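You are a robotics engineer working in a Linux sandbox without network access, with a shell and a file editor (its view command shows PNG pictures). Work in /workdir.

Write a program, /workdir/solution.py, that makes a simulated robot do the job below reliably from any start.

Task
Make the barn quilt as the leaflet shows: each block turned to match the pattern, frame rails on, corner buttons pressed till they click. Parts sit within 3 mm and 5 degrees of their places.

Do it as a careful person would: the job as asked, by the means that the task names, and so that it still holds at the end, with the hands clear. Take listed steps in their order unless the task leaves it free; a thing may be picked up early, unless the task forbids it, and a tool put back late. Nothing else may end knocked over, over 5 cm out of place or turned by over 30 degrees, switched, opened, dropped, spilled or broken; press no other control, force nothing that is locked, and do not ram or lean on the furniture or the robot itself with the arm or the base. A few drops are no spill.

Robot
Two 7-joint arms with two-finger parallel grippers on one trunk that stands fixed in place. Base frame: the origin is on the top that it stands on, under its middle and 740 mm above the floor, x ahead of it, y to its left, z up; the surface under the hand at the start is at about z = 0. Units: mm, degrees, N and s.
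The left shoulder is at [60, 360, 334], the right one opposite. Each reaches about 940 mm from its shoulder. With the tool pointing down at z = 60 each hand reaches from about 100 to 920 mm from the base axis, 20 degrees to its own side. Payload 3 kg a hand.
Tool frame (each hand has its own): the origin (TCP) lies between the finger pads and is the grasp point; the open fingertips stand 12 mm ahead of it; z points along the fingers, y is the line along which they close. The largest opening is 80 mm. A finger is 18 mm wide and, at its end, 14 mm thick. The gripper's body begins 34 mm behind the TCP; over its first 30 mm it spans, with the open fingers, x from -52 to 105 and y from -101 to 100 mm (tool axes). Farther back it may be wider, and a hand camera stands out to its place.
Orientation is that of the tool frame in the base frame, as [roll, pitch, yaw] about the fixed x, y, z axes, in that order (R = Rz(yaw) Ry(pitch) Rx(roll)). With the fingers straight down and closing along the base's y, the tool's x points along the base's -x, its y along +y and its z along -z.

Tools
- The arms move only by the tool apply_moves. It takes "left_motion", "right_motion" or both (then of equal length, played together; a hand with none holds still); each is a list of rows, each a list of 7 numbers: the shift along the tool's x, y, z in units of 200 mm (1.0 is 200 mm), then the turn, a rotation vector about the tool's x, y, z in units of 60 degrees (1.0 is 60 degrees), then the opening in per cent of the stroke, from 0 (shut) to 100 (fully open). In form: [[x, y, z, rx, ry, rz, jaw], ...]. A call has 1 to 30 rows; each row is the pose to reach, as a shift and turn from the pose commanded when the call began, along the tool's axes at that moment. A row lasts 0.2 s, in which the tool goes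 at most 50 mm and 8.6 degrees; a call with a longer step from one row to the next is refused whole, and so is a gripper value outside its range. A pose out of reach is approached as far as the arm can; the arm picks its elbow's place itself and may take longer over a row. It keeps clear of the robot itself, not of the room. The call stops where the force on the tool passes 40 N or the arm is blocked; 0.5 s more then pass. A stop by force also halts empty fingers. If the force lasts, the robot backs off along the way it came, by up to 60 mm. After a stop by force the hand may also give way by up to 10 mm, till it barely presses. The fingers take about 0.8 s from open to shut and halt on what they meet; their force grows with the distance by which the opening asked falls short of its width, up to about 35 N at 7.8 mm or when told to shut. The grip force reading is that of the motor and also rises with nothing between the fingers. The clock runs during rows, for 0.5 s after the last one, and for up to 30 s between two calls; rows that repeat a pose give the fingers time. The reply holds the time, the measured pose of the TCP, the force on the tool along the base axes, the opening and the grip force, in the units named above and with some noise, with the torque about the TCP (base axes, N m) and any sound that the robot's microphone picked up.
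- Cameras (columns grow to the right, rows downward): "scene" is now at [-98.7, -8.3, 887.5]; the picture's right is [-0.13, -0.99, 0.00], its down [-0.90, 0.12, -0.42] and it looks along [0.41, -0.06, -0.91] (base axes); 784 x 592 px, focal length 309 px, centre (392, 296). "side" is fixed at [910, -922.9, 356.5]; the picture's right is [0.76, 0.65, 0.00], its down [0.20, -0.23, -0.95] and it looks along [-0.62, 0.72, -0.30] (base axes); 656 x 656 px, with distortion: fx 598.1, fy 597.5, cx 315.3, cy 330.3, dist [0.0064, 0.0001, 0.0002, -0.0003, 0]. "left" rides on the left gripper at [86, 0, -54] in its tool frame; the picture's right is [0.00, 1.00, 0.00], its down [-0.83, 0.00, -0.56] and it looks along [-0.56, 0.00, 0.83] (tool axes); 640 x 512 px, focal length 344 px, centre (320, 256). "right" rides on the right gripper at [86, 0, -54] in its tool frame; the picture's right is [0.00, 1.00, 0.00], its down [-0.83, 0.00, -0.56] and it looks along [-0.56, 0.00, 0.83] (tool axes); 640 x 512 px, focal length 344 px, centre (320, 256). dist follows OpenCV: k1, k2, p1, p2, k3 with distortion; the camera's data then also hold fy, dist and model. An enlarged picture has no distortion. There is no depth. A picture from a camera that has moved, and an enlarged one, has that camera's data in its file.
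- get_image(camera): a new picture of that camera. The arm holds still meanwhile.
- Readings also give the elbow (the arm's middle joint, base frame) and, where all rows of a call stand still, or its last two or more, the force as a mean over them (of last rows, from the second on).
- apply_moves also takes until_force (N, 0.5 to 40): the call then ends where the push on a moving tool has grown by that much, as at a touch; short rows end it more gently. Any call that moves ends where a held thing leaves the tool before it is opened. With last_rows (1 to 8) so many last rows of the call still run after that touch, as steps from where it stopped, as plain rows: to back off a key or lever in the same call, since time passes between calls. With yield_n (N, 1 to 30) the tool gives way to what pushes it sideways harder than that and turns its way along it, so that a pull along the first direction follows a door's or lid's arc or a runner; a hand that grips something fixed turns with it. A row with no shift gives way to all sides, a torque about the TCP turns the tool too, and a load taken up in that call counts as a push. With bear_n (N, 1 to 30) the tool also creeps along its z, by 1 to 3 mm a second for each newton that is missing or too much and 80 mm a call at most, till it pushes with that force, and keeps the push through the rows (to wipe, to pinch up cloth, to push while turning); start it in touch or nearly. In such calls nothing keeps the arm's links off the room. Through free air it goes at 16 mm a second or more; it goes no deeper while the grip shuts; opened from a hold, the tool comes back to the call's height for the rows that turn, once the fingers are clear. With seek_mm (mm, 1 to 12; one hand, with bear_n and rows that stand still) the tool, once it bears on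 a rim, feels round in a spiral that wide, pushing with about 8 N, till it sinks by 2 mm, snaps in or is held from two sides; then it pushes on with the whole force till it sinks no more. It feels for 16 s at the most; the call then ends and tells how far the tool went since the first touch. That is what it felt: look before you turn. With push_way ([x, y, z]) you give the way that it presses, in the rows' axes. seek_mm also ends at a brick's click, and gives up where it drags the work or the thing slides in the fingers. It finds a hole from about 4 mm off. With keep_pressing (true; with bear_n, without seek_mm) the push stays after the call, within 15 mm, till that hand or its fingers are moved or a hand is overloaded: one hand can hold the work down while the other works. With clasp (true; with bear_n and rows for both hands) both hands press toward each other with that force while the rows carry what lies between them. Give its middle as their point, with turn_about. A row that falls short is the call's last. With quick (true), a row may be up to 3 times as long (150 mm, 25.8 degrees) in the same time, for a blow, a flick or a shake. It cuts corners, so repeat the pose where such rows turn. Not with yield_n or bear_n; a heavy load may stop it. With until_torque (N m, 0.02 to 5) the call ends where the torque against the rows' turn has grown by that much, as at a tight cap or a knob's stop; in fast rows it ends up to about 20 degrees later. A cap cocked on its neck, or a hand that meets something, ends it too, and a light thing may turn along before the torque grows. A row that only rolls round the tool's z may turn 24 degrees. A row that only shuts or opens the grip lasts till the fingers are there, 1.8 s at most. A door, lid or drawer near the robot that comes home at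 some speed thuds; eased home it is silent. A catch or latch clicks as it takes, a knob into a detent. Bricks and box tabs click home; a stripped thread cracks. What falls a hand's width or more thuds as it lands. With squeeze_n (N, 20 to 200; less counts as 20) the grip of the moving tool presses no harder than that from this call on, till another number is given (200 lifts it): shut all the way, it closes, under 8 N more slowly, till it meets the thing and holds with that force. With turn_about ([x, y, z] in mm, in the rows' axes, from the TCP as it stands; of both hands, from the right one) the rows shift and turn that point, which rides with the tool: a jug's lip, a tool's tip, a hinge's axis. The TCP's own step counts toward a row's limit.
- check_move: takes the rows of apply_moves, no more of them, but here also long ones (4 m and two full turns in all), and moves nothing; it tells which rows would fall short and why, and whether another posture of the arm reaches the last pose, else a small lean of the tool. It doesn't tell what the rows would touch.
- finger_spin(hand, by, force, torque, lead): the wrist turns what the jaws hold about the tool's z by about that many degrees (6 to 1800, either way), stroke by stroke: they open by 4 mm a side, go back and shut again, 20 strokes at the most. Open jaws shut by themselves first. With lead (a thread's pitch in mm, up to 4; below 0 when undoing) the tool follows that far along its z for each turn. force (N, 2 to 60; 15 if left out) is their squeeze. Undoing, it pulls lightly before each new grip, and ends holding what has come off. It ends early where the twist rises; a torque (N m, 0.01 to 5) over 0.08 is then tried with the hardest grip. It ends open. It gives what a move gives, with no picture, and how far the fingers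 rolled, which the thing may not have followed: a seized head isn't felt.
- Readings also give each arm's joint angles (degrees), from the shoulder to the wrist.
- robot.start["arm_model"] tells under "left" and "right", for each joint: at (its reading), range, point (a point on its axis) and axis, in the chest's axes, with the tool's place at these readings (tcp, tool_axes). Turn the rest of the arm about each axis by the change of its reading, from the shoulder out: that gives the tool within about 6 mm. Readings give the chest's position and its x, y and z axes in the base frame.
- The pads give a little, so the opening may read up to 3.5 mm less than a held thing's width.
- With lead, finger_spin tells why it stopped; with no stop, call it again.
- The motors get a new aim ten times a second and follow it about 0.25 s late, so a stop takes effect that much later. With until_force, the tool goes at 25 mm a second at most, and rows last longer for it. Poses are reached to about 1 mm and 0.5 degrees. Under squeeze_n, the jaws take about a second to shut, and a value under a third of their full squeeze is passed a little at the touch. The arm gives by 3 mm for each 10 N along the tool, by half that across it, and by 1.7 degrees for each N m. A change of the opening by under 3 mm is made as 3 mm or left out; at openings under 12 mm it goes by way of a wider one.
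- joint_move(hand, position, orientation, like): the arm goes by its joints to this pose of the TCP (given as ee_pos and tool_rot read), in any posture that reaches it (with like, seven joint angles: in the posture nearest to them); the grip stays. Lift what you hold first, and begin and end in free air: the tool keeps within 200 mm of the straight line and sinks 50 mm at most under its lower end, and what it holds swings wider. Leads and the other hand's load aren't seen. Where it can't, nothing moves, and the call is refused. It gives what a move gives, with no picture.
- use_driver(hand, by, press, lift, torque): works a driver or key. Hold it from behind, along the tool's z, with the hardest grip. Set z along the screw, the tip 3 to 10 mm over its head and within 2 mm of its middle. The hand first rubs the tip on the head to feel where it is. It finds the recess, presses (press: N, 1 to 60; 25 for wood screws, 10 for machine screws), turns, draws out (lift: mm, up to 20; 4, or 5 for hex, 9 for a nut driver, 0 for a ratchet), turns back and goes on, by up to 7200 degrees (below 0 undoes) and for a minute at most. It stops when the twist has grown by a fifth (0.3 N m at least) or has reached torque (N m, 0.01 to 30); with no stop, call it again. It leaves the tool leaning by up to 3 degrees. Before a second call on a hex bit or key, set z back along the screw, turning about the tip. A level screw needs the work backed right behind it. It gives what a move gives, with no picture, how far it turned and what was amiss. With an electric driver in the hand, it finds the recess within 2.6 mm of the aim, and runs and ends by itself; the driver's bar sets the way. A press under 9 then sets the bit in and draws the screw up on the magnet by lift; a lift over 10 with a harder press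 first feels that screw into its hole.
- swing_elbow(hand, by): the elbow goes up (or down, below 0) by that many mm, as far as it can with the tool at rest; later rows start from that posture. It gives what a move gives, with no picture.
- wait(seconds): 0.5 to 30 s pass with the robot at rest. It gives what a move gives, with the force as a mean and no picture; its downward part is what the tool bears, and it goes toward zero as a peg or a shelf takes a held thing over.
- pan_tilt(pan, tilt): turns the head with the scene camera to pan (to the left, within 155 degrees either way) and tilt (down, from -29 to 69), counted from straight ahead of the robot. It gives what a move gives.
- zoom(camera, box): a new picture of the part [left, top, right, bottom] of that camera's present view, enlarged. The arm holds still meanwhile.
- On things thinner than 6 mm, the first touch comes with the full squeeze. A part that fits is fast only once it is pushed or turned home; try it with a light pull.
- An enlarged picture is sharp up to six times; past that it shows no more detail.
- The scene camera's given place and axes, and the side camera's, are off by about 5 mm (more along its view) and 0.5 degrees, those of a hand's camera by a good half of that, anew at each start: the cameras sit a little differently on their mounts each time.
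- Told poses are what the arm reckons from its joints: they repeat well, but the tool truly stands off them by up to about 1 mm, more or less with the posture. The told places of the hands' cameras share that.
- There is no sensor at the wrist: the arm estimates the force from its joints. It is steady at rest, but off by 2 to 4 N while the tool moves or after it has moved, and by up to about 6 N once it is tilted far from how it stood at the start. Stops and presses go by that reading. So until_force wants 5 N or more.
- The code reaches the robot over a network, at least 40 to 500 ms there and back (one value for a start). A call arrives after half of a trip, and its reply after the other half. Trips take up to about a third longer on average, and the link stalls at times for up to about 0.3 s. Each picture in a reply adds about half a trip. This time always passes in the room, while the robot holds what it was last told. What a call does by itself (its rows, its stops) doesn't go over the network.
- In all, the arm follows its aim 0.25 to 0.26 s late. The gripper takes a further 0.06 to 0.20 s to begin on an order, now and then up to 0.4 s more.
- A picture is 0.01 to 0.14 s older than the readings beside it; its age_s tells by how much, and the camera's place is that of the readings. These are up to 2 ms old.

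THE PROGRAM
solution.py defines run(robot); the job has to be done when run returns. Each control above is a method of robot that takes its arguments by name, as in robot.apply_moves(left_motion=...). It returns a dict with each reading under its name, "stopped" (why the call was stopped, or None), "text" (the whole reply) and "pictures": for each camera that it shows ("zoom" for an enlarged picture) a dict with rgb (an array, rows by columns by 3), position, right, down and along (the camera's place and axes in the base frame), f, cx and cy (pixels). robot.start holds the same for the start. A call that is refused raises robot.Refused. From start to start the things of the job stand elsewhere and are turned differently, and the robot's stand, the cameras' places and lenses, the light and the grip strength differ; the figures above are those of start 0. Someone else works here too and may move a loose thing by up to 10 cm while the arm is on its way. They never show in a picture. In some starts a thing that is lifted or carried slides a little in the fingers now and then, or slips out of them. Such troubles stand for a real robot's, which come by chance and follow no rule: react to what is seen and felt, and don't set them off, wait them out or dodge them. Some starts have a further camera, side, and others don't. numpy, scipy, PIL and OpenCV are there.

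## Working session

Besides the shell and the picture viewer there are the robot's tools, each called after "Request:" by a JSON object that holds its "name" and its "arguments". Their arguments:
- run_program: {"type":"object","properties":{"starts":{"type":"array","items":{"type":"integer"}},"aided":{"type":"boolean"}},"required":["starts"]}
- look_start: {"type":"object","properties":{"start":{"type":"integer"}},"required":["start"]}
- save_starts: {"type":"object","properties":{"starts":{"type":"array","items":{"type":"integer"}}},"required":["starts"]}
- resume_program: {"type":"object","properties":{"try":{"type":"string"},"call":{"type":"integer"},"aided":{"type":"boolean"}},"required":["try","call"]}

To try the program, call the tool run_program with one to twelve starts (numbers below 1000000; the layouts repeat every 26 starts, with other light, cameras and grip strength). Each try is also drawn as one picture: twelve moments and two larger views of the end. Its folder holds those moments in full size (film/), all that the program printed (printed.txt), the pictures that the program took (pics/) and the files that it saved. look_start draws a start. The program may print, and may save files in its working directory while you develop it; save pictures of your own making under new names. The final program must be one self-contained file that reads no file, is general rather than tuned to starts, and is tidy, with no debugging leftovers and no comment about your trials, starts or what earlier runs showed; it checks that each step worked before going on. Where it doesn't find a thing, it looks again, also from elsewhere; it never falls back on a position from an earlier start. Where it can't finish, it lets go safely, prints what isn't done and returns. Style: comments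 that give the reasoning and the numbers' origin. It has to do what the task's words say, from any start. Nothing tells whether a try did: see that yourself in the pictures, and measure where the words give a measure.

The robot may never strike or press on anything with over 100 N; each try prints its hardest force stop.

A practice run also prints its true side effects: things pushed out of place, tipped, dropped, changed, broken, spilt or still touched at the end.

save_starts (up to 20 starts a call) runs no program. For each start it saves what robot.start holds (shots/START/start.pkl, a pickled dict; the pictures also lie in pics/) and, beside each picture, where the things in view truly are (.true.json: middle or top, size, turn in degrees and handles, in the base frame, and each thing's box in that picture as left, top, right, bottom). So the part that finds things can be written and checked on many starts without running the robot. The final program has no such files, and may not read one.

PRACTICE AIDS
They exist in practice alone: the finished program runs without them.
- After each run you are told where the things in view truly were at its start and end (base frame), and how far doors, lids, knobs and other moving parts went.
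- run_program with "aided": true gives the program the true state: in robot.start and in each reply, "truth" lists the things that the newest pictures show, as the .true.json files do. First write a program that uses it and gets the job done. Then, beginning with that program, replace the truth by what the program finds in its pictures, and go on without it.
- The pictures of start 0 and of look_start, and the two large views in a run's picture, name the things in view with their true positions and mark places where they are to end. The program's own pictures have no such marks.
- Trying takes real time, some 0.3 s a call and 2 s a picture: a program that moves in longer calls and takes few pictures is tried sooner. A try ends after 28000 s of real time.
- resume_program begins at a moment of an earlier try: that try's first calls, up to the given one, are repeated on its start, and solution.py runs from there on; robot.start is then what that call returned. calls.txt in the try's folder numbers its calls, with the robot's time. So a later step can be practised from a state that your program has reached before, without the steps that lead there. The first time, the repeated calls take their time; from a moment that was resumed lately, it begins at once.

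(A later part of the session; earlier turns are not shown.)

```bash
cd /workdir; cat src/h_map.py; cat dev/par.sh; cat dev/sub.py; cat dev/t_room2.py
```

```text
# ----------------------------------------------------------------------------------- the map

SIGHT = 330.0      # a hand camera is trusted this far over the table
CLOSE_UP = 0.8     # mm to a pixel: from 275 mm or less, a part is measured well enough to grip it


class Map:
    """What is known of the table: the board, the loose parts and where it was seen to be bare."""

    def __init__(self, room):
        self.room, self.board, self.parts = room, Board(np.eye(4)), []
        self.nodes, self.inside = grid_over(room.area(20), 10.0)
        self.surface = np.full(self.inside.shape, UNSEEN)
        self.stale = False      # set when the map has proved wrong

    def board_solids(self):
        return [apply(self.board.T, solid) for solid in self.board.solids()]

    def ground(self, without=()):
        return Ground(self.board_solids() + [part.corners() for part in self.parts if part not in without])

    def strays(self):
        return [part for part in self.parts if part.astray()]

    def loose(self, kind):
        """The parts of a kind that lie flat on the table with nothing on them."""
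        return [part for part in self.parts if part.kind is kind and not any(part.meets(stray) for stray in self.strays())]

    def lacks(self, kind):
        return sum(part.kind is kind for part in self.parts) < len(self.board.open_places(kind))

    def area_near(self, point, radius):
        size, area = cv2.intersectConvexConvex(footprint(self.room.area(15)), footprint(circle(radius, 0) + point))
        return area[:, 0].astype(float) if size > 1000 else self.room.area(15)

    def hide_fixtures(self, view):
        view.hide(apply(self.room.leaflet, LEAFLET_SOLID))

    def survey(self, views):
        """Make the map anew from the head's whole view and enlarged pieces of it.  The pose of
        the board is kept if they agree with it, since a hand camera measures it better."""
        board, room = self.board, self.room
        fits = [find_board(view, board, room.area(90)) for view in views]
        best = max(filter(None, fits), key=lambda fit: fit.count * fit.share, default=None)
        if best and (gap(best.T, board.T) > 4 or angle_between(best.T, board.T) > 3):
            board.T = levelled(best.T)
        elif not best and (not board.seated() or (views[0].labels_at(apply(board.T, BOARD_FACE)) == TABLE).sum() > 8):
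            raise Setback("the board is not to be seen")
        self.parts, room.clutter = self.strays(), room.clutter[:0]
        for view in views[1:]:
            self.observe(view, 1500)
        room.find_clutter(views[0].without(self.board_solids() + [part.corners() for part in self.parts if not part.kind.round]))
        self.parts = [part for part in self.parts if room.clearance(part.T[None, :3, 3])[0] > -15]
        self.stale = False

    def track_board(self, view):
        """Measure the board anew if the view shows it.  Gives the fit, with its height, or None.
        Its long edges fit in wrong poses too, so it counts as moved only if that fits much better."""
        board = self.board

        def bared(T):
            """A board that was moved bares the table along its rim first."""
            return (view.labels_at(apply(T, BOARD_RIM)) == TABLE).sum() > 2

        in_view, gone = (view.labels_at(apply(board.T, BOARD_FACE)) != UNSEEN).sum(), bared(board.T)
        if gap(view.T, board.T) > SIGHT or in_view < (8 if gone else 18):
            return None
        pieces, prior = board.pieces(view), doubt([4, 4, 1], [0.2, 0.2, 2])
        fits = [Fit([view], board.T, pieces, prior, (3, 1.5))]
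        if fits[0].share < 0.75 or gone:
            fits += [Fit([view], board.T @ shift(*offset), pieces, prior) for offset in circle(9, 0, sides=6)]
            fits.append(find_board(view, board, self.area_near(board.T[:3, 3], 160)))
        fit = max((fit for fit in fits if fit and fit.share > 0.5 and fit.count > 20 and not bared(fit.T)),
                  key=lambda fit: fit.share + 0.1 * (fit is fits[0]), default=None)
        if fit is None and gone:
            self.stale = True
            raise Setback("the board is not where it was")
        if fit is None or fit.spread[:2].max() > 1.5:
            return None
        board.T = levelled(fit.T)
        return fit

    def observe(self, view, radius):
        """Enter the loose parts that a view shows within radius of the camera, and forget those
        in whose place it shows the table.  Gives the parts that it showed."""
        near = self.inside & (np.linalg.norm(self.nodes[..., :2] - view.T[:2, 3], axis=-1) < radius)
        labels = view.labels_at(self.nodes)
        self.surface = np.where(near & (labels != UNSEEN), labels, self.surface)
        self.parts = [part for part in self.parts if not colour_share(view, part.kind, part.T, TABLE) > 0.6]
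        area, shown = self.area_near(view.T[:3, 3], radius), []
        rest = view.without(self.board_solids() + [stray.corners() for stray in self.strays()])
        for kind in STEPS:
            if kind is BUTTON:      # the white patches of the blocks must not pass for buttons
                rest = rest.without([part.corners() for part in self.parts if part.kind.patch is not None])
            for T in find_parts(rest, kind, area):
                part = Part(kind, T, np.linalg.norm(T[:3, 3] - view.T[:3, 3]) / view.focal)
                if not any(part.meets(other) for other in shown) and self.room.clearance(T[None, :3, 3])[0] > -15:
                    shown.append(self.enter(part))
        return shown

    def enter(self, part):
        """A part that is found again keeps its identity, and the sharper of two like measures."""
        met = [other for other in self.parts if part.meets(other) and not other.astray()]
        same = next((other for other in met if other.kind is part.kind and gap(other.T, part.T) < 30), None)
        self.parts = [other for other in self.parts if other is same or other not in met]
        if same is None:
            self.parts.append(part)
            return part
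        if part.blur < 1.3 * same.blur or gap(part.T, same.T) > 6 * part.blur:
            same.T, same.blur = part.kind.nearest_turn(part.T, same.T), part.blur
        return same

    def free_spots(self, part, hand, shunned):
        """Goals for setting a part aside: bare table, clear of everything by a finger's room,
        where the arm that builds (hand) has easy reach and the mast doesn't bar the way to the
        board; those near the part and the board come first."""
        bare = np.uint8(self.inside & (self.surface == TABLE))
        for points in [apply(self.board.T, SLAB), *shunned] + [other.corners() for other in self.parts]:
            cv2.fillConvexPoly(bare, np.int32(np.rint((footprint(points) - self.nodes[0, 0, :2]) / 10)), 0)
        elbow_room = 10 * cv2.distanceTransform(np.pad(bare, 1), cv2.DIST_L2, 5)[1:-1, 1:-1]
        spots = self.nodes[elbow_room > np.hypot(*part.kind.half) + 35]
        radius = np.linalg.norm(spots[:, :2] - SHOULDERS[hand], axis=1)
        spots = spots[(radius > 310) & (radius < 660) & (spots[:, 0] > 100) & (self.room.clearance(spots + [0, 0, 100]) > 125)]
        costs = np.linalg.norm(spots - part.T[:3, 3], axis=1) / 100 + np.linalg.norm(spots - self.board.T[:3, 3], axis=1) / 150
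        chosen = []
        for k in np.argsort(costs):
            if len(chosen) < 12 and (np.linalg.norm(spots[chosen] - spots[k], axis=1) > 55).all():
                chosen.append(k)
        return [(flat(*spots[k, :2], yaw_of(part.T) + spin) @ rest, costs[k] + abs(spin) / 60 + cost, None)
                for k in chosen for spin in (0, 50, -50, 100, -100, 150, -150) for rest, cost in part.rests()]

    def seat_taken(self, views, kind):
        """The pose of an open place that shows its part's colours from all sides; or None."""
        for place in self.board.open_places(kind):
            T = self.board.T @ place.on_board
            shares = np.array([colour_share(view, kind, T, kind.top_colours) for view in views])
            if (shares > 0.85).sum() > 1 and not (shares < 0.85).any() and not place.pressed_again:
                return None if any(Part(kind, T).meets(stray) for stray in self.strays()) else T
        return None

    def news(self, view, kind):
        return with_news(view, kind, self.parts + self.board.seated())

    def add_found(self, part):
        if not part.astray():
            part.T = levelled(part.T)
        self.parts.append(part)

    def odd_spots(self, views, kind):
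        """Where views from the head show the colours of a kind that no known part accounts for."""
        nodes, inside = grid_over(self.room.area(10), 4.0)
        nodes = nodes + [0, 0, 15]
        odd = np.any([self.news(view, kind).labels_at(nodes) >= NEW for view in views], 0)
        _, patches, sizes, _ = cv2.connectedComponentsWithStats(opened(odd & inside & (self.room.clearance(nodes) > -15), 3))
        return [nodes[patches == k].mean(0) for k in 1 + np.argsort(-sizes[1:, cv2.CC_STAT_AREA])]

    def blind_spot(self, near):
        """The middle of a patch of table, big enough for a part, that no picture has shown; or None."""
        blind = self.inside & (self.surface == UNSEEN) & (self.room.clearance(self.nodes + [0, 0, 15]) > 0)
        blind &= ball_gaps(self.nodes, BASE_CENTRES, BASE_RADII) > 10
        spots = self.nodes[opened(blind, 3) > 0]
        return spots[np.linalg.norm(spots - near, axis=1).argmin()] if len(spots) else None

    def give_up_on(self, spot):
        self.surface[(np.linalg.norm(self.nodes - spot, axis=-1) < 60) & (self.surface == UNSEEN)] = WOOD
cd /workdir; echo "$@" | tr ' ' '\n' | xargs -P2 -I{} python dev/sim.py {} 2>&1 | stdbuf -oL cut -c1-330
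def sub(f,a,b):
    f='/workdir/src/'+f;s=open(f).read();assert s.count(a)==1,(f,s.count(a),a);open(f,'w').write(s.replace(a,b))
exec(open('/workdir/dev/load.py').read());exec(open('/workdir/dev/world.py').read())
import os
ims=[]
for i in sorted(int(x) for x in os.listdir('shots') if int(x)>=500):
    s=pickle.load(open(f'shots/{i}/start.pkl','rb'));cam=Camera();v=View(s['pictures']['scene'],cam);hide_robot(v,postures(s));ref=room_of(i%26)
    try: r=Room(v)
    except Setback as e: print(i,'FAIL',e);continue
    wall=lambda r:r.table@shift(r.half[0])
    v.hide(apply(r.leaflet,LEAFLET_SOLID))
    # colour classes at the true tops of the parts
    sh={}
    for t in things(i):
        if t['name'] in NAME:
            k=NAME[t['name']];T=flat(*t['centre'][:2],t['yaw'])
            best=np.nanmax([0]+[colour_share(v,k,shift(*o)@T@Q,k.top_colours) for o in lattice(*[np.arange(-15,16,3)]*2) for Q in QUARTERS[:1 if k.patch is None else 4]])
            if best>0: sh.setdefault(k.name[0],[]).append(best)
    d=[(inverse(wall(ref))@wall(r))[0,3],wrap(yaw_of(r.table)-yaw_of(ref.table)),gap(r.leaflet,ref.leaflet),wrap(yaw_of(r.leaflet)-yaw_of(ref.leaflet))]
    med={k:round(float(np.median(x)),2) for k,x in sh.items()}
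    if abs(d[0])>25 or abs(d[1])>2.5 or d[2]>22 or abs(d[3])>3 or min(med.values())<.75: print(i,np.round(d),r.half-ref.half,med,int(np.median(v.rgb[v.labels==TABLE][:,1])))
print('done')
```

```bash
cd /workdir; cat > /tmp/t.py <<'E'
exec(open('/workdir/dev/load.py').read());exec(open('/workdir/dev/world.py').read())
ims=[]
pal=np.array([(0,0,0),(255,255,0),(0,0,255),(255,0,0),(0,200,0),(255,255,255),(150,100,50),(100,100,100),(255,0,255),(0,255,255),(255,128,0),(128,0,255)]+[(60,60,60)]*250,np.uint8)
for i in (567,541,550):
    s=pickle.load(open(f'shots/{i}/start.pkl','rb'));cam=Camera();v=View(s['pictures']['scene'],cam);hide_robot(v,postures(s))
    r=Room(v);print(i,r.half,r.table[:2,3],yaw_of(r.table))
    ims.append(np.hstack([v.rgb,pal[v.labels]]))
from PIL import Image
Image.fromarray(np.vstack(ims)).save('/tmp/o.png')
print({k:globals()[k] for k in 'TABLE UNSEEN WOOD NEW'.split()})
E
python /tmp/t.py; sed -n 1,140p src/d_vision.py
```

```text
567 [420. 696.] [ 278. -266.] 0.0
541 [417. 693.] [ 275. -257.] 0.0
550 [606. 699.] [164. -95.] 0.0


# ------------------------------------------------------------------------------------ vision

# Colour classes by log(R/G) and log(B/G) less those of the table, which takes out the cast of
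# camera and light: the middle of each class and its spread.
HUES = np.array([(0, 0, 0.07), (0.19, -0.11, 0.08), (0.44, -0.45, 0.11), (0.42, -1.5, 0.22),
                 (1.45, -0.12, 0.25), (-0.26, 0.58, 0.14), (-0.31, -0.42, 0.12)], np.float32)


class Camera:
    """What has been learnt about one camera: its true mount and how it shows the table."""

    def __init__(self):
        self.mount = np.eye(4)      # the true pose in the frame of the told one
        self.calibrated = False
        self.table_hue = None

    def label(self, rgb):
        logs = np.log(rgb + 6)
        hue = np.dstack([logs[..., 0] - logs[..., 1], logs[..., 2] - logs[..., 1]])
        self.follow_table(hue[::4, ::4][rgb[::4, ::4, 1] > 60])
        hue -= self.table_hue
        misfit = [((hue[..., 0] - a) ** 2 + (hue[..., 1] - b) ** 2) / spread ** 2 for a, b, spread in HUES]
        return np.argmin(misfit, 0).astype(np.uint8)

    def follow_table(self, hues):
        """Of the pale colours the table's is the bluest; later pictures only correct it."""
        if self.table_hue is None:
            pale = hues[np.abs(hues).max(1) < 0.42]
            bluish = pale[:, 1] - pale[:, 0]
            self.table_hue = np.median(pale[bluish >= np.percentile(bluish, 88)], 0)
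        for _ in range(2):
            table = hues[np.linalg.norm(hues - self.table_hue, axis=1) < 0.08]
            if len(table) > 1500:
                self.table_hue = np.median(table, 0)


class View:
    """A picture with its camera's pose and the colour class of each pixel."""

    def __init__(self, picture, camera):
        axes = np.c_[picture["right"], picture["down"], picture["along"]]
        self.told = pose(picture["position"], Rotation.from_matrix(axes).as_matrix())
        self.camera, self.focal = camera, picture["f"]
        self.centre = np.array([picture["cx"], picture["cy"]]) - 0.5      # pixel centres at whole numbers
        self.rgb = cv2.GaussianBlur(picture["rgb"].astype(np.float32), (0, 0), 0.8)
        self.labels = camera.label(self.rgb)

    @property
    def T(self):
        return self.told @ self.camera.mount

    def local(self, points):
        T = self.T
        return (points - T[:3, 3]) @ T[:3, :3]

    def pixels(self, local):
        return self.centre + self.focal * local[..., :2] / np.maximum(local[..., 2:], 1)

    def read(self, pixels):
        height, width = self.labels.shape
        u, v = np.rint(pixels[..., 0]).astype(int), np.rint(pixels[..., 1]).astype(int)
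        inside = (u >= 0) & (u < width) & (v >= 0) & (v < height)
        return np.where(inside, self.labels[v * inside, u * inside], UNSEEN)

    def labels_at(self, points):
        return self.read(self.pixels(self.local(points)))

    def paint(self, points, label):
        """Give a class to what the convex hull of these points covers."""
        local = self.local(points)
        local = local[local[:, 2] > 10]
        if len(local) > 2:
            hull = cv2.convexHull(np.rint(np.clip(self.pixels(local), -2e4, 2e4)).astype(np.int32))
            cv2.fillConvexPoly(self.labels, hull, int(label))

    def hide(self, points):
        self.paint(points, UNSEEN)

    def sketch(self, T, pieces):
        """The view as it would be if it showed nothing but a thing at pose T."""
        view = copy.copy(self)
        view.labels = np.full_like(self.labels, BACKGROUND)
        for corners, colour in pieces:
            view.paint(apply(T, corners), colour)
        return view

    def hide_balls(self, centres, radii):
        for centre, radius in zip(centres, radii):
            sight = centre - self.T[:3, 3]
            distance = np.linalg.norm(sight)
            if distance > 1.1 * radius:
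                across = np.linalg.svd(sight[None])[2][1:]
                rim = circle(radius * distance / np.sqrt(distance ** 2 - radius ** 2), 0, sides=14)
                self.hide(centre + rim[:, :2] @ across)

    def without(self, solids):
        """This view with some more things hidden."""
        view = copy.copy(self)
        view.labels = self.labels.copy()
        for points in solids:
            view.hide(points)
        return view


def outline_points(view, T, corners):
    """Points 5 px apart along the outline of a convex solid (in its frame), and the outward normals."""
    local = view.local(apply(T, corners))
    if local[:, 2].min() < 5:
        return np.zeros((0, 3)), np.zeros((0, 2))
    pixels = view.pixels(local)
    hull = cv2.convexHull(pixels.astype(np.float32), returnPoints=False)[:, 0]
    first, second = hull, np.roll(hull, -1)
    sides = pixels[second] - pixels[first]
    lengths = np.hypot(*sides.T)
    counts = np.clip(lengths // 5, lengths > 1.5, 60).astype(int)
    side = np.repeat(np.arange(len(hull)), counts)
    share = (np.arange(len(side)) - (np.cumsum(counts) - counts)[side] + 0.5) / counts[side]
    points = corners[first[side]] + share[:, None] * (corners[second] - corners[first])[side]
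    return points, sides[side, ::-1] * [1, -1] / lengths[side, None]


def find_edges(view, pixels, normals, inner, outer, span):
    """Along each normal, the strongest step from the inner to the outer class within span pixels.
    Gives the offsets, and where a step was found and where it could have been seen."""
    offsets = np.arange(-span - 5, span + 6)
    line = (pixels[:, None] + offsets[:, None] * normals[:, None]).astype(np.float32)
    labels = view.read(line)
    rgb = cv2.remap(view.rgb, line[..., 0], line[..., 1], cv2.INTER_LINEAR)
    within = labels == np.where(inner == PALE, WOOD, inner)[:, None]
    beyond = np.where((outer == BACKGROUND)[:, None], ~within & (labels != UNSEEN), labels == outer[:, None])

    def window(values, *shifts):
        return sum(values[:, 5 + k:6 + k + 2 * span] for k in shifts)

    fits = window(within.astype(int), -4, -3, -2) + window(beyond.astype(int), 2, 3, 4) == 6
    before, after = window(rgb, -3, -2, -1), window(rgb, 1, 2, 3)
    contrast = np.log((before + 18) / (after + 18))
    strength = fits * np.where(((inner == PALE) & (outer == WOOD))[:, None], contrast.mean(2) - 0.1, np.abs(contrast).max(2))Traceback (most recent call last):
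    typemode, rawmode, color_modes = _fromarray_typemap[typekey]
                                     ~~~~~~~~~~~~~~~~~~^^^^^^^^^
KeyError: ((1, 1, 3), '<f4')

The above exception was the direct cause of the following exception:

Traceback (most recent call last):
  File "/tmp/t.py", line 9, in <module>
    Image.fromarray(np.vstack(ims)).save('/tmp/o.png')
    ~~~~~~~~~~~~~~~^^^^^^^^^^^^^^^^
TypeError: Cannot handle this data type: (1, 1, 3), <f4
```

View /tmp/o.png

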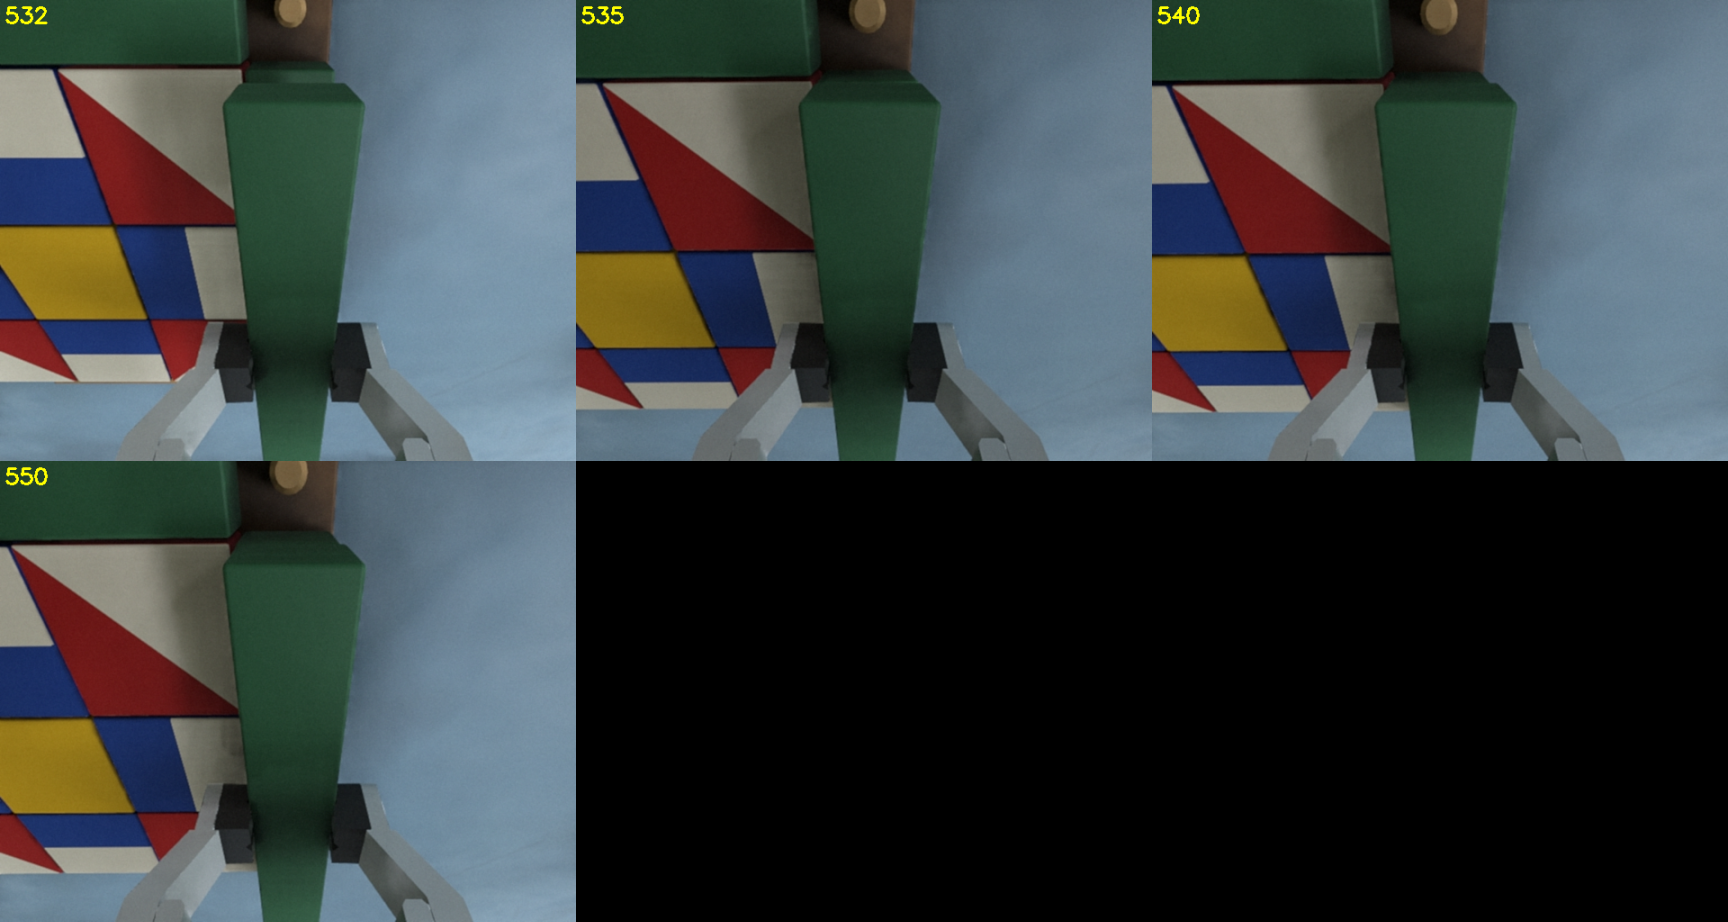

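```bash
cd /workdir; sed -i 's/np.hstack(\[v.rgb,/np.hstack([np.uint8(v.rgb),/' /tmp/t.py; python /tmp/t.py; grep -n "TABLE" src/b_kit.py | head -3
```

```text
567 [420. 696.] [ 278. -266.] 0.0
541 [417. 693.] [ 275. -257.] 0.0
550 [606. 699.] [164. -95.] 0.0
{'TABLE': 0, 'UNSEEN': 7, 'WOOD': 2, 'NEW': 8}
6:TABLE, WHITE, WOOD, YELLOW, RED, BLUE, GREEN, UNSEEN, PALE, BACKGROUND = range(10)
```

View /tmp/o.png

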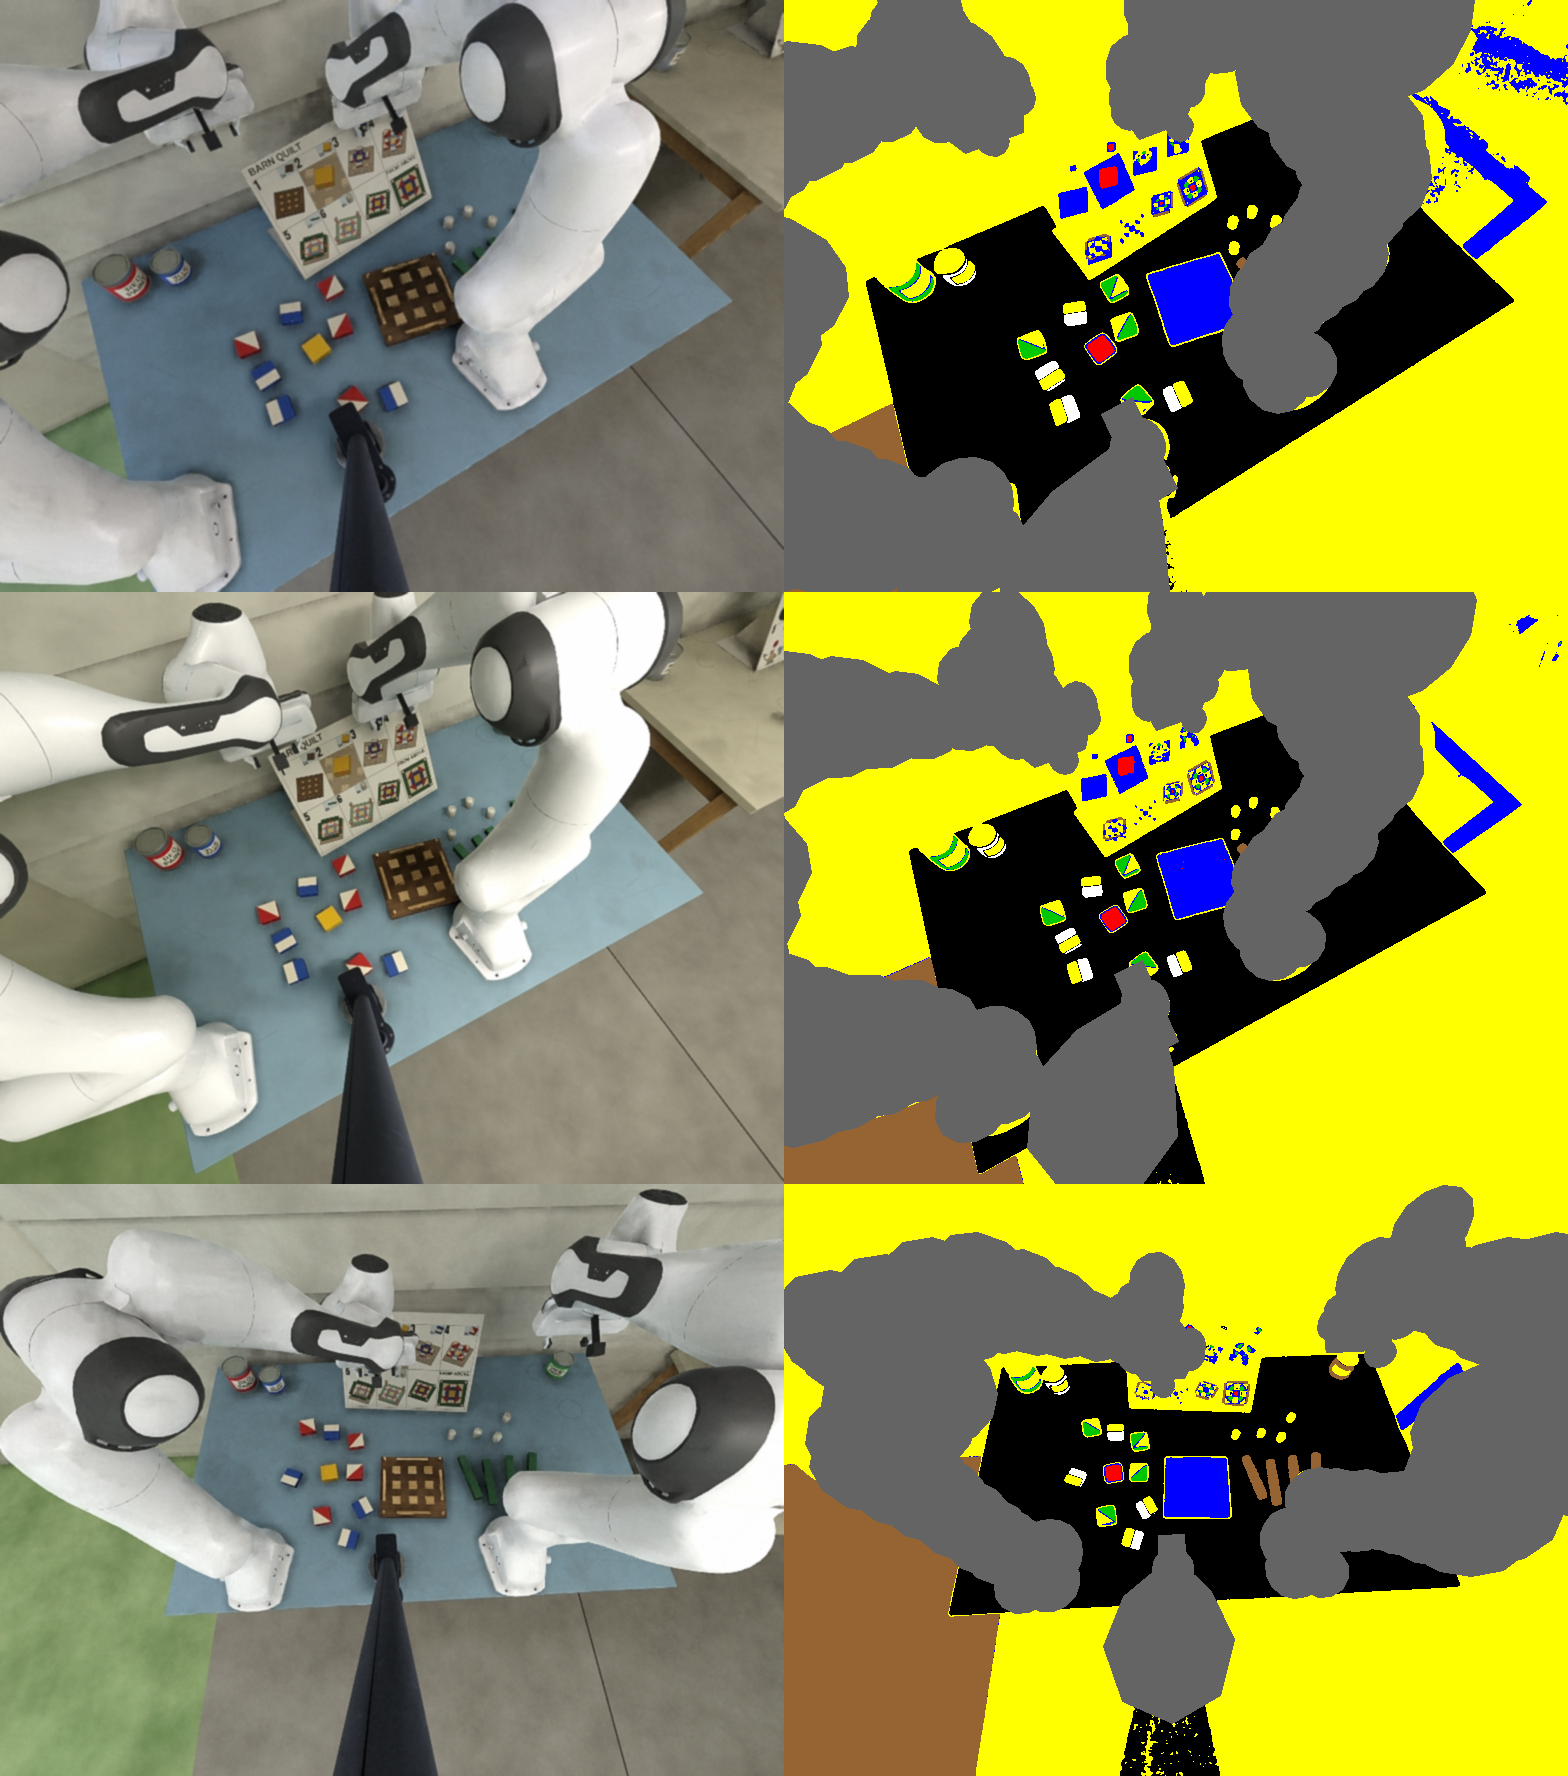

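```bash
cd /workdir; cp -r src dev/src_v6; cat > /tmp/e.py <<'E'
exec(open('/workdir/dev/sub.py').read())
sub('e_room.py','''    view.hide((pole[:, None] + circle(POLE_RADIUS + 5, 0, sides=8)).reshape(-1, 3))
''','''    behind = lattice([-700], (-200, 200), [0])      # what its top covers, right under the head
    view.hide(np.r_[(pole[:, None] + circle(POLE_RADIUS + 5, 0, sides=8)).reshape(-1, 3), behind])
''')
sub('g_rig.py','''    def call(self, control, **arguments):
        try:
            self.reading = control(**arguments)
        except self.robot.Refused as refusal:
            raise Setback(f"the robot refused: {refusal}") from None
''','''    def ask(self, control, **arguments):
        try:
            return control(**arguments)
        except self.robot.Refused as refusal:
            raise Setback(f"the robot refused: {refusal}") from None

    def call(self, control, **arguments):
        self.reading = self.ask(control, **arguments)
''')
sub('g_rig.py','self.robot.check_move(**self.rows(hand, poses))["text"])','self.ask(self.robot.check_move, **self.rows(hand, poses))["text"])')
sub('g_rig.py','self.robot.get_image(camera=name)','self.ask(self.robot.get_image, camera=name)')
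sub('g_rig.py','self.robot.zoom(camera="scene", box=box)','self.ask(self.robot.zoom, camera="scene", box=box)')
sub('a_base.py','''    """A step did not work; the job looks again and goes on another way."""
''','''    """A step did not work; the job looks again and goes on another way."""


# A picture that shows too little can also make the arithmetic fail; that is no reason to stop.
TROUBLES = (Setback, ValueError, cv2.error)
''')
sub('i_job.py','''                self.step(self.to_do()[0])
            except Setback as setback:
                self.say(setback)''','''                self.step(self.to_do()[0])
            except TROUBLES as trouble:
                self.say(trouble)''')
sub('i_job.py','''                return
            except Setback as setback:
                self.say(setback)''','''                return
            except TROUBLES as trouble:
                self.say(trouble)''')
sub('i_job.py','''    def prepare(self):
        """Clear the view, map the table and calibrate the cameras against the board."""
        rig = self.rig
        if self.map is None:
            self.map = Map(Room(rig.look("scene")))
''','''    def find_room(self):
        """If the first picture doesn't show table and leaflet, raise the hands and turn the head."""
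        rig = self.rig
        with contextlib.suppress(Setback):
            return Room(rig.look("scene"))
        for hand in SHOULDERS:
            rig.move(hand, [shift(z=max(LEAFLET_TOP + 200 - rig.tool(hand)[2, 3], 1)) @ rig.tool(hand)])
        for pan, tilt in lattice((0, 30, -30), (66, 50)).tolist():
            rig.call(rig.robot.pan_tilt, pan=pan, tilt=tilt)
            with contextlib.suppress(Setback):
                return Room(rig.look("scene"))
        raise Setback("table and leaflet are not to be seen")

    def prepare(self):
        """Clear the view, map the table and calibrate the cameras against the board."""
        rig = self.rig
        if self.map is None:
            self.map = Map(self.find_room())
''')
sub('a_base.py','import copy\n','import contextlib\nimport copy\n')
E
python /tmp/e.py; bash dev/build.sh; python dev/t_room2.py; cat dev/load.py; sed -n 405,436p src/d_vision.py
```

```text
2515 solution.py
522 [-26.  -0.  24.  -0.] [-3.43  0.16] {'y': 0.94, 'b': 1.0, 'r': 1.0, 'f': 0.9, 'c': 1.0} 117
527 [ 2.  0. 24.  0.] [-5.01 -6.85] {'y': 0.97, 'b': 1.0, 'r': 1.0, 'f': 0.96, 'c': 1.0} 102
530 [12.  0.  5. -1.] [ 6. -6.] {'y': 1.0, 'b': 1.0, 'r': 1.0, 'f': 1.0, 'c': 0.65} 108
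533 [-36.  -1.  25.  -1.] [ -9.1  -37.83] {'y': 0.97, 'b': 1.0, 'r': 1.0, 'f': 1.0, 'c': 1.0} 98
540 [ 4.  0. 25. -0.] [  4.24 -27.58] {'y': 0.97, 'b': 1.0, 'r': 1.0, 'f': 1.0, 'c': 1.0} 108
541 [-12.   0.   5.   2.] [-9. -3.] {'y': 0.92, 'b': 1.0, 'r': 1.0, 'f': 0.57, 'c': 1.0} 129
542 [30.  0. 31.  1.] [ 0. 12.] {'y': 0.97, 'b': 0.96, 'r': 1.0, 'f': 1.0, 'c': 1.0} 107
548 [-12.   0.  10.   0.] [-3. -6.] {'y': 0.97, 'b': 1.0, 'r': 1.0, 'f': 0.71, 'c': 1.0} 103
550 [12.  0.  5.  3.] [3. 3.] {'y': 0.97, 'b': 1.0, 'r': 1.0, 'f': 1.0, 'c': 1.0} 112
559 [-31.  -1.  23.   0.] [-6.98  8.83] {'y': 0.97, 'b': 1.0, 'r': 1.0, 'f': 0.99, 'c': 1.0} 106
567 [-6.  0. 11.  0.] [-6.  0.] {'y': 0.97, 'b': 1.0, 'r': 1.0, 'f': 0.29, 'c': 1.0} 109
568 [18.  0. 20.  1.] [ 0. 12.] {'y': 0.94, 'b': 1.0, 'r': 1.0, 'f': 0.61, 'c': 1.0} 116
578 [-18.   0.  14.  -1.] [ -3. -42.] {'y': 0.92, 'b': 1.0, 'r': 1.0, 'f': 0.72, 'c': 1.0} 124
done
import glob,pickle,json,time,sys
_src=''.join(open(f).read() for f in sorted(glob.glob('/workdir/src/[a-z]_*.py')))
open('/workdir/dev/_all.py','w').write(_src)
exec(compile(_src,'/workdir/dev/_all.py','exec'))
np.set_printoptions(suppress=True,precision=2,linewidth=180)
PAL=np.array([(200,160,120),(255,255,255),(40,90,150),(0,220,240),(0,0,220),(220,40,0),(0,160,0),(40,40,40)],np.uint8)
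def postures(r): return {h:np.array(r[h+'_joint angles'])*SIGNS[h]+ZEROS[h] for h in SIGNS}
def canvas(v,labels=False):
    im=v.rgb[:,:,::-1].astype(np.uint8).copy()
    if labels: return PAL[v.labels]
    im[v.labels==UNSEEN]//=2;return im
def draw(im,v,P,col=(255,0,255)):
    l=v.local(P);l=l[l[:,2]>10]
    if len(l)>2: cv2.polylines(im,[cv2.convexHull(np.int32(v.pixels(l)*8))],True,col,1,shift=3)
def sheet(ims,cols,out='/workdir/dev/a.png',sc=1):
    ims=[cv2.resize(a,None,fx=sc,fy=sc,interpolation=cv2.INTER_AREA) for a in ims]
    H=max(a.shape[0] for a in ims);W=max(a.shape[1] for a in ims)
    ims=[cv2.copyMakeBorder(a,0,H-a.shape[0],0,W-a.shape[1],0) for a in ims]
    while len(ims)%cols: ims.append(ims[0]*0)
    cv2.imwrite(out,np.vstack([np.hstack(ims[k:k+cols]) for k in range(0,len(ims),cols)]))
        steps[:, :3, 3] = RANDOM.normal(0, 0.6 * size, (700, 3))
        steps[:, :3, :3] = Rotation.from_rotvec(RANDOM.normal(0, size, (700, 3)) / levers).as_matrix()
        crowd = np.r_[best, RANDOM.choice(best, 700) @ middle @ steps @ inverse(middle)]
    plain = [view.without([]) for view in views]
    for view in plain:
        view.labels %= NEW
    # A rail is nearly as high as it is wide, so only its edges tell how it is rolled.
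    roll = np.degrees(np.arctan2(best[0, 2, 1], best[0, 2, 2]))
    starts = best[0] @ middle @ turn(0, [-roll, 90 - roll, 0] if kind is RAIL else [0]) @ inverse(middle)
    fits = [Fit(plain, T, kind.pieces, doubt([3, 3, 3], [6, 6, 6]), (5, 3, 1.5, 1)) for T in starts]
    fit = max(fits, key=lambda fit: fit.share + 0.1 * (lean_of(fit.T) < 30))
    bred, fitted = worth(np.array([best[0], fit.T]))
    print("worth", bred, fitted, [(round(fit.share, 2), round(lean_of(fit.T))) for fit in fits])  # DEBUG
    if bred < 0.25 or fit.share < 0.35:
        return None
    return right_way_up(plain, kind, fit.T if fitted > 0.75 * bred else best[0])      # hidden edges mislead a fit


def right_way_up(views, kind, T):
    """A part without a pattern has the same outline upside down; its socket, a dark spot in the
    middle of the underside, tells which it is.  With neither face in view the top is taken to be up."""
    if kind.patch is not None:
        return T
    flipped = T @ shift(z=kind.height) @ turn(0, 180)
    facing, k, view = max(((U[:3, 2] @ sight / np.linalg.norm(sight), k, view) for k, U in enumerate((T, flipped))
                           for view in views for sight in [view.T[:3, 3] - U[:3, 3]]), key=lambda option: option[0])
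    shown, other = (T, flipped) if k == 0 else (flipped, T)
    points = np.r_[circle(1.5, kind.height, sides=6), lattice((-2, 0, 2), np.array([-1, 1]) * (kind.half[1] - 4), [kind.height])]
    pixels = np.float32(view.pixels(view.local(apply(shown, points))))
    light = cv2.remap(view.rgb, pixels[None, :, 0], pixels[None, :, 1], cv2.INTER_LINEAR)[0].sum(1)
    print("socket", facing, np.median(light[:6]) / max(np.median(light[6:]), 1), lean_of(shown))  # DEBUG
    return other if facing > 0.3 and np.median(light[:6]) < 0.8 * np.median(light[6:]) else shown
```

```bash
cd /workdir; grep -n "Room\|pan_tilt" dev/sim.py | head; bash dev/par.sh 3 17; bash dev/build.sh final; python -m pyflakes solution.py 2>&1 | head; grep -n "DEBUG\|truth\|open(" solution.py
```

```text
17 OK t=639 cpu=54 e=0.6   SLIDE, Rb, Rf 
3 OK t=644 cpu=54 e=1.7   SLIDE, Rb, Rf 
2463 solution.py
python3.13: No module named pyflakes
```

```bash
cd /workdir; cat dev/sim.py | head -150; cat > /tmp/unused.py <<'E'
import ast,re,collections
s=open('/workdir/solution.py').read();t=ast.parse(s)
names=collections.Counter(n.id for n in ast.walk(t) if isinstance(n,ast.Name) and isinstance(n.ctx,ast.Load))
attrs=collections.Counter(n.attr for n in ast.walk(t) if isinstance(n,ast.Attribute) and isinstance(n.ctx,ast.Load))
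for n in ast.walk(t):
    if isinstance(n,(ast.FunctionDef,ast.ClassDef)) and not names[n.name] and not attrs[n.name] and not n.name.startswith('__'): print('unused def',n.name)
    if isinstance(n,ast.FunctionDef):
        st={m.id for m in ast.walk(n) if isinstance(m,ast.Name) and isinstance(m.ctx,ast.Store)}|{a.arg for a in n.args.args}
        ld={m.id for m in ast.walk(n) if isinstance(m,ast.Name) and isinstance(m.ctx,ast.Load)}
        u=st-ld-{'_','self'}
        if u: print(n.name,u)
    if isinstance(n,ast.Attribute) and isinstance(n.ctx,ast.Store) and not attrs[n.attr]: print('attr',n.attr)
for n in t.body:
    if isinstance(n,ast.Assign):
        for m in ast.walk(n):
            if isinstance(m,ast.Name) and isinstance(m.ctx,ast.Store) and not names[m.id] and m.id!='_': print('const',m.id)
print(max(map(len,s.split('\n'))))
E
python /tmp/unused.py
```

```text
import os;os.environ['OMP_NUM_THREADS']=os.environ['OPENBLAS_NUM_THREADS']='1'
exec(open('/workdir/dev/load.py').read());exec(open('/workdir/dev/world.py').read());exec(open('/workdir/dev/diag.py').read());exec(open('/workdir/dev/fake.py').read())
import io,contextlib,traceback,copy
cv2.setNumThreads(1)
if os.path.exists('/workdir/dev/troubles.py'): exec(open('/workdir/dev/troubles.py').read())
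_step=Job.step
def snap(i,n): return pickle.load(open(f'/workdir/dev/sim/{i}_{n}.pkl','rb'))
def one(i,seed=0,trouble=None):
    f=Fake(i,seed,trouble);out=io.StringIO();t0=time.time();n=[0]
    f.start=dict(f.start,pictures={'scene':f.start['pictures']['scene']})
    for x in glob.glob(f'/workdir/dev/sim/{i}_*.pkl'): os.remove(x)
    def step(job,*a):
        n[0]+=1;print('STEP',n[0]);last,f.last=f.last,None;pickle.dump((job,a),open(f'/workdir/dev/sim/{i}_{n[0]}.pkl','wb'));f.last=last
        if n[0]>60: raise RuntimeError('too many steps')
        return _step(job,*a)
    Job.step=step
    with contextlib.redirect_stdout(out):
        try: run(f)
        except Exception: traceback.print_exc(file=out);cv2.imwrite(f'/workdir/dev/sim/{i}.png',f.last[:,:,::-1]) if f.last is not None else 0
    Job.step=_step
    open(f'/workdir/dev/sim/{i}.txt','w').write(out.getvalue());L=out.getvalue().splitlines();notes=[];k=0
    for l in L:
        if l.startswith('STEP'): k=l[5:]
        elif re.match(r'\d+ s: ',l) and 'is in place' not in l and 'finished' not in l:
            m=l.split(': ',1)[1];a=re.match(r'the (\w)\w+ hand has set a (\w)',m)
            m=a[1].upper()+a[2] if a else 'SLIDE' if 'is slid' in m else f'#{k} '+m.replace('the ','')[:34]
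            if not notes or a or notes[-1].split(' ',1)[-1]!=m.split(' ',1)[-1]: notes.append(m)
    print(i,'OK' if not f.board.open_places() and 'Traceback' not in out.getvalue() else f'FAIL{17-len(f.board.open_places())}',f't={f.t:.0f} cpu={time.time()-t0:.0f} e={max([x for x in f.log if not isinstance(x,str)],default=0)}',f.minclear if f.minclear[0]<-4 else '',[x for x in f.log if isinstance(x,str)][:4] or '',', '.join(notes[:14]),L[-1][:80] if 'Traceback' in out.getvalue() and 'Setback' not in L[-1] else '',flush=True)
if __name__=='__main__':
    os.makedirs('/workdir/dev/sim',exist_ok=True)
    for i in sys.argv[1:]: one(int(i),int(os.environ.get('SEED',0)),Trouble(int(i)+100*int(os.environ.get('SEED',0))) if os.environ.get('TROUBLE') else None)
unused def run
move {'shunned'}
140
```

```bash
cd /workdir; cat > /tmp/t.py <<'E'
import sys
__name__='x'
exec(open('/workdir/dev/sim.py').read())
_i=Room.__init__;cnt=[0]
def init(self,view):
    cnt[0]+=1
    if cnt[0]<=int(sys.argv[2]): raise Setback('x')
    _i(self,view)
Room.__init__=init
one(int(sys.argv[1]));print(cnt)
E
(python /tmp/t.py 5 2 & python /tmp/t.py 12 3; wait); head -5 dev/sim/5.txt
```

```text
5 FAIL0 t=29 cpu=14 e=0    _pickle.PicklingError: Can't pickle <class 'x.Job'>: import of module 'x' failed
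[3]
12 FAIL0 t=27 cpu=14 e=0    _pickle.PicklingError: Can't pickle <class 'x.Job'>: import of module 'x' failed
[4]
STEP 1
Traceback (most recent call last):
  File "<string>", line 18, in one
  File "/workdir/dev/_all.py", line 2468, in run
    if job.build():
```

```bash
cd /workdir; sed -i "s/^__name__='x'$//; s|^exec(open('/workdir/dev/sim.py').read())|exec(open('/workdir/dev/sim.py').read().split(\"if __name__\")[0])|" /tmp/t.py; (python /tmp/t.py 5 2 & python /tmp/t.py 12 3; wait); head -5 dev/sim/5.txt
```

```text
5 OK t=642 cpu=56 e=1.1 (-5.6, 360, {'loadroom': (-5,)}, ['swing', 'joint_move', 'call', 'ask', 'joint_move'], [-22, 12, 101, -164, 63, 161, 91], [-25, -18, 0, -75, 0, 57, 0])  Rf, SLIDE, Rb 
[3]
12 OK t=691 cpu=64 e=0.5   Rc, SLIDE, Rb, Rr, Rf 
[4]
STEP 1
held counts 93 92 93 [-0.02  0.01  0.09 -0.    0.14 -0.01]
50 s: the right hand has set a frame rail aside
STEP 2
69 s: the board is slid into easy reach
```

```bash
cd /workdir; bash dev/build.sh final; cp solution.py dev/final_v1.py; md5sum solution.py; df -h /workdir | tail -1; du -sh runs; free -m
```

```text
2463 solution.py
89d6031e73b3db5f077f683d882eba1e  solution.py
/dev/vda        252G  6.8G   75G   9% /
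3.3G	runs
               total        used        free      shared  buff/cache   available
Mem:            3984         380        2977          13         873        3604
Swap:              0           0           0
```

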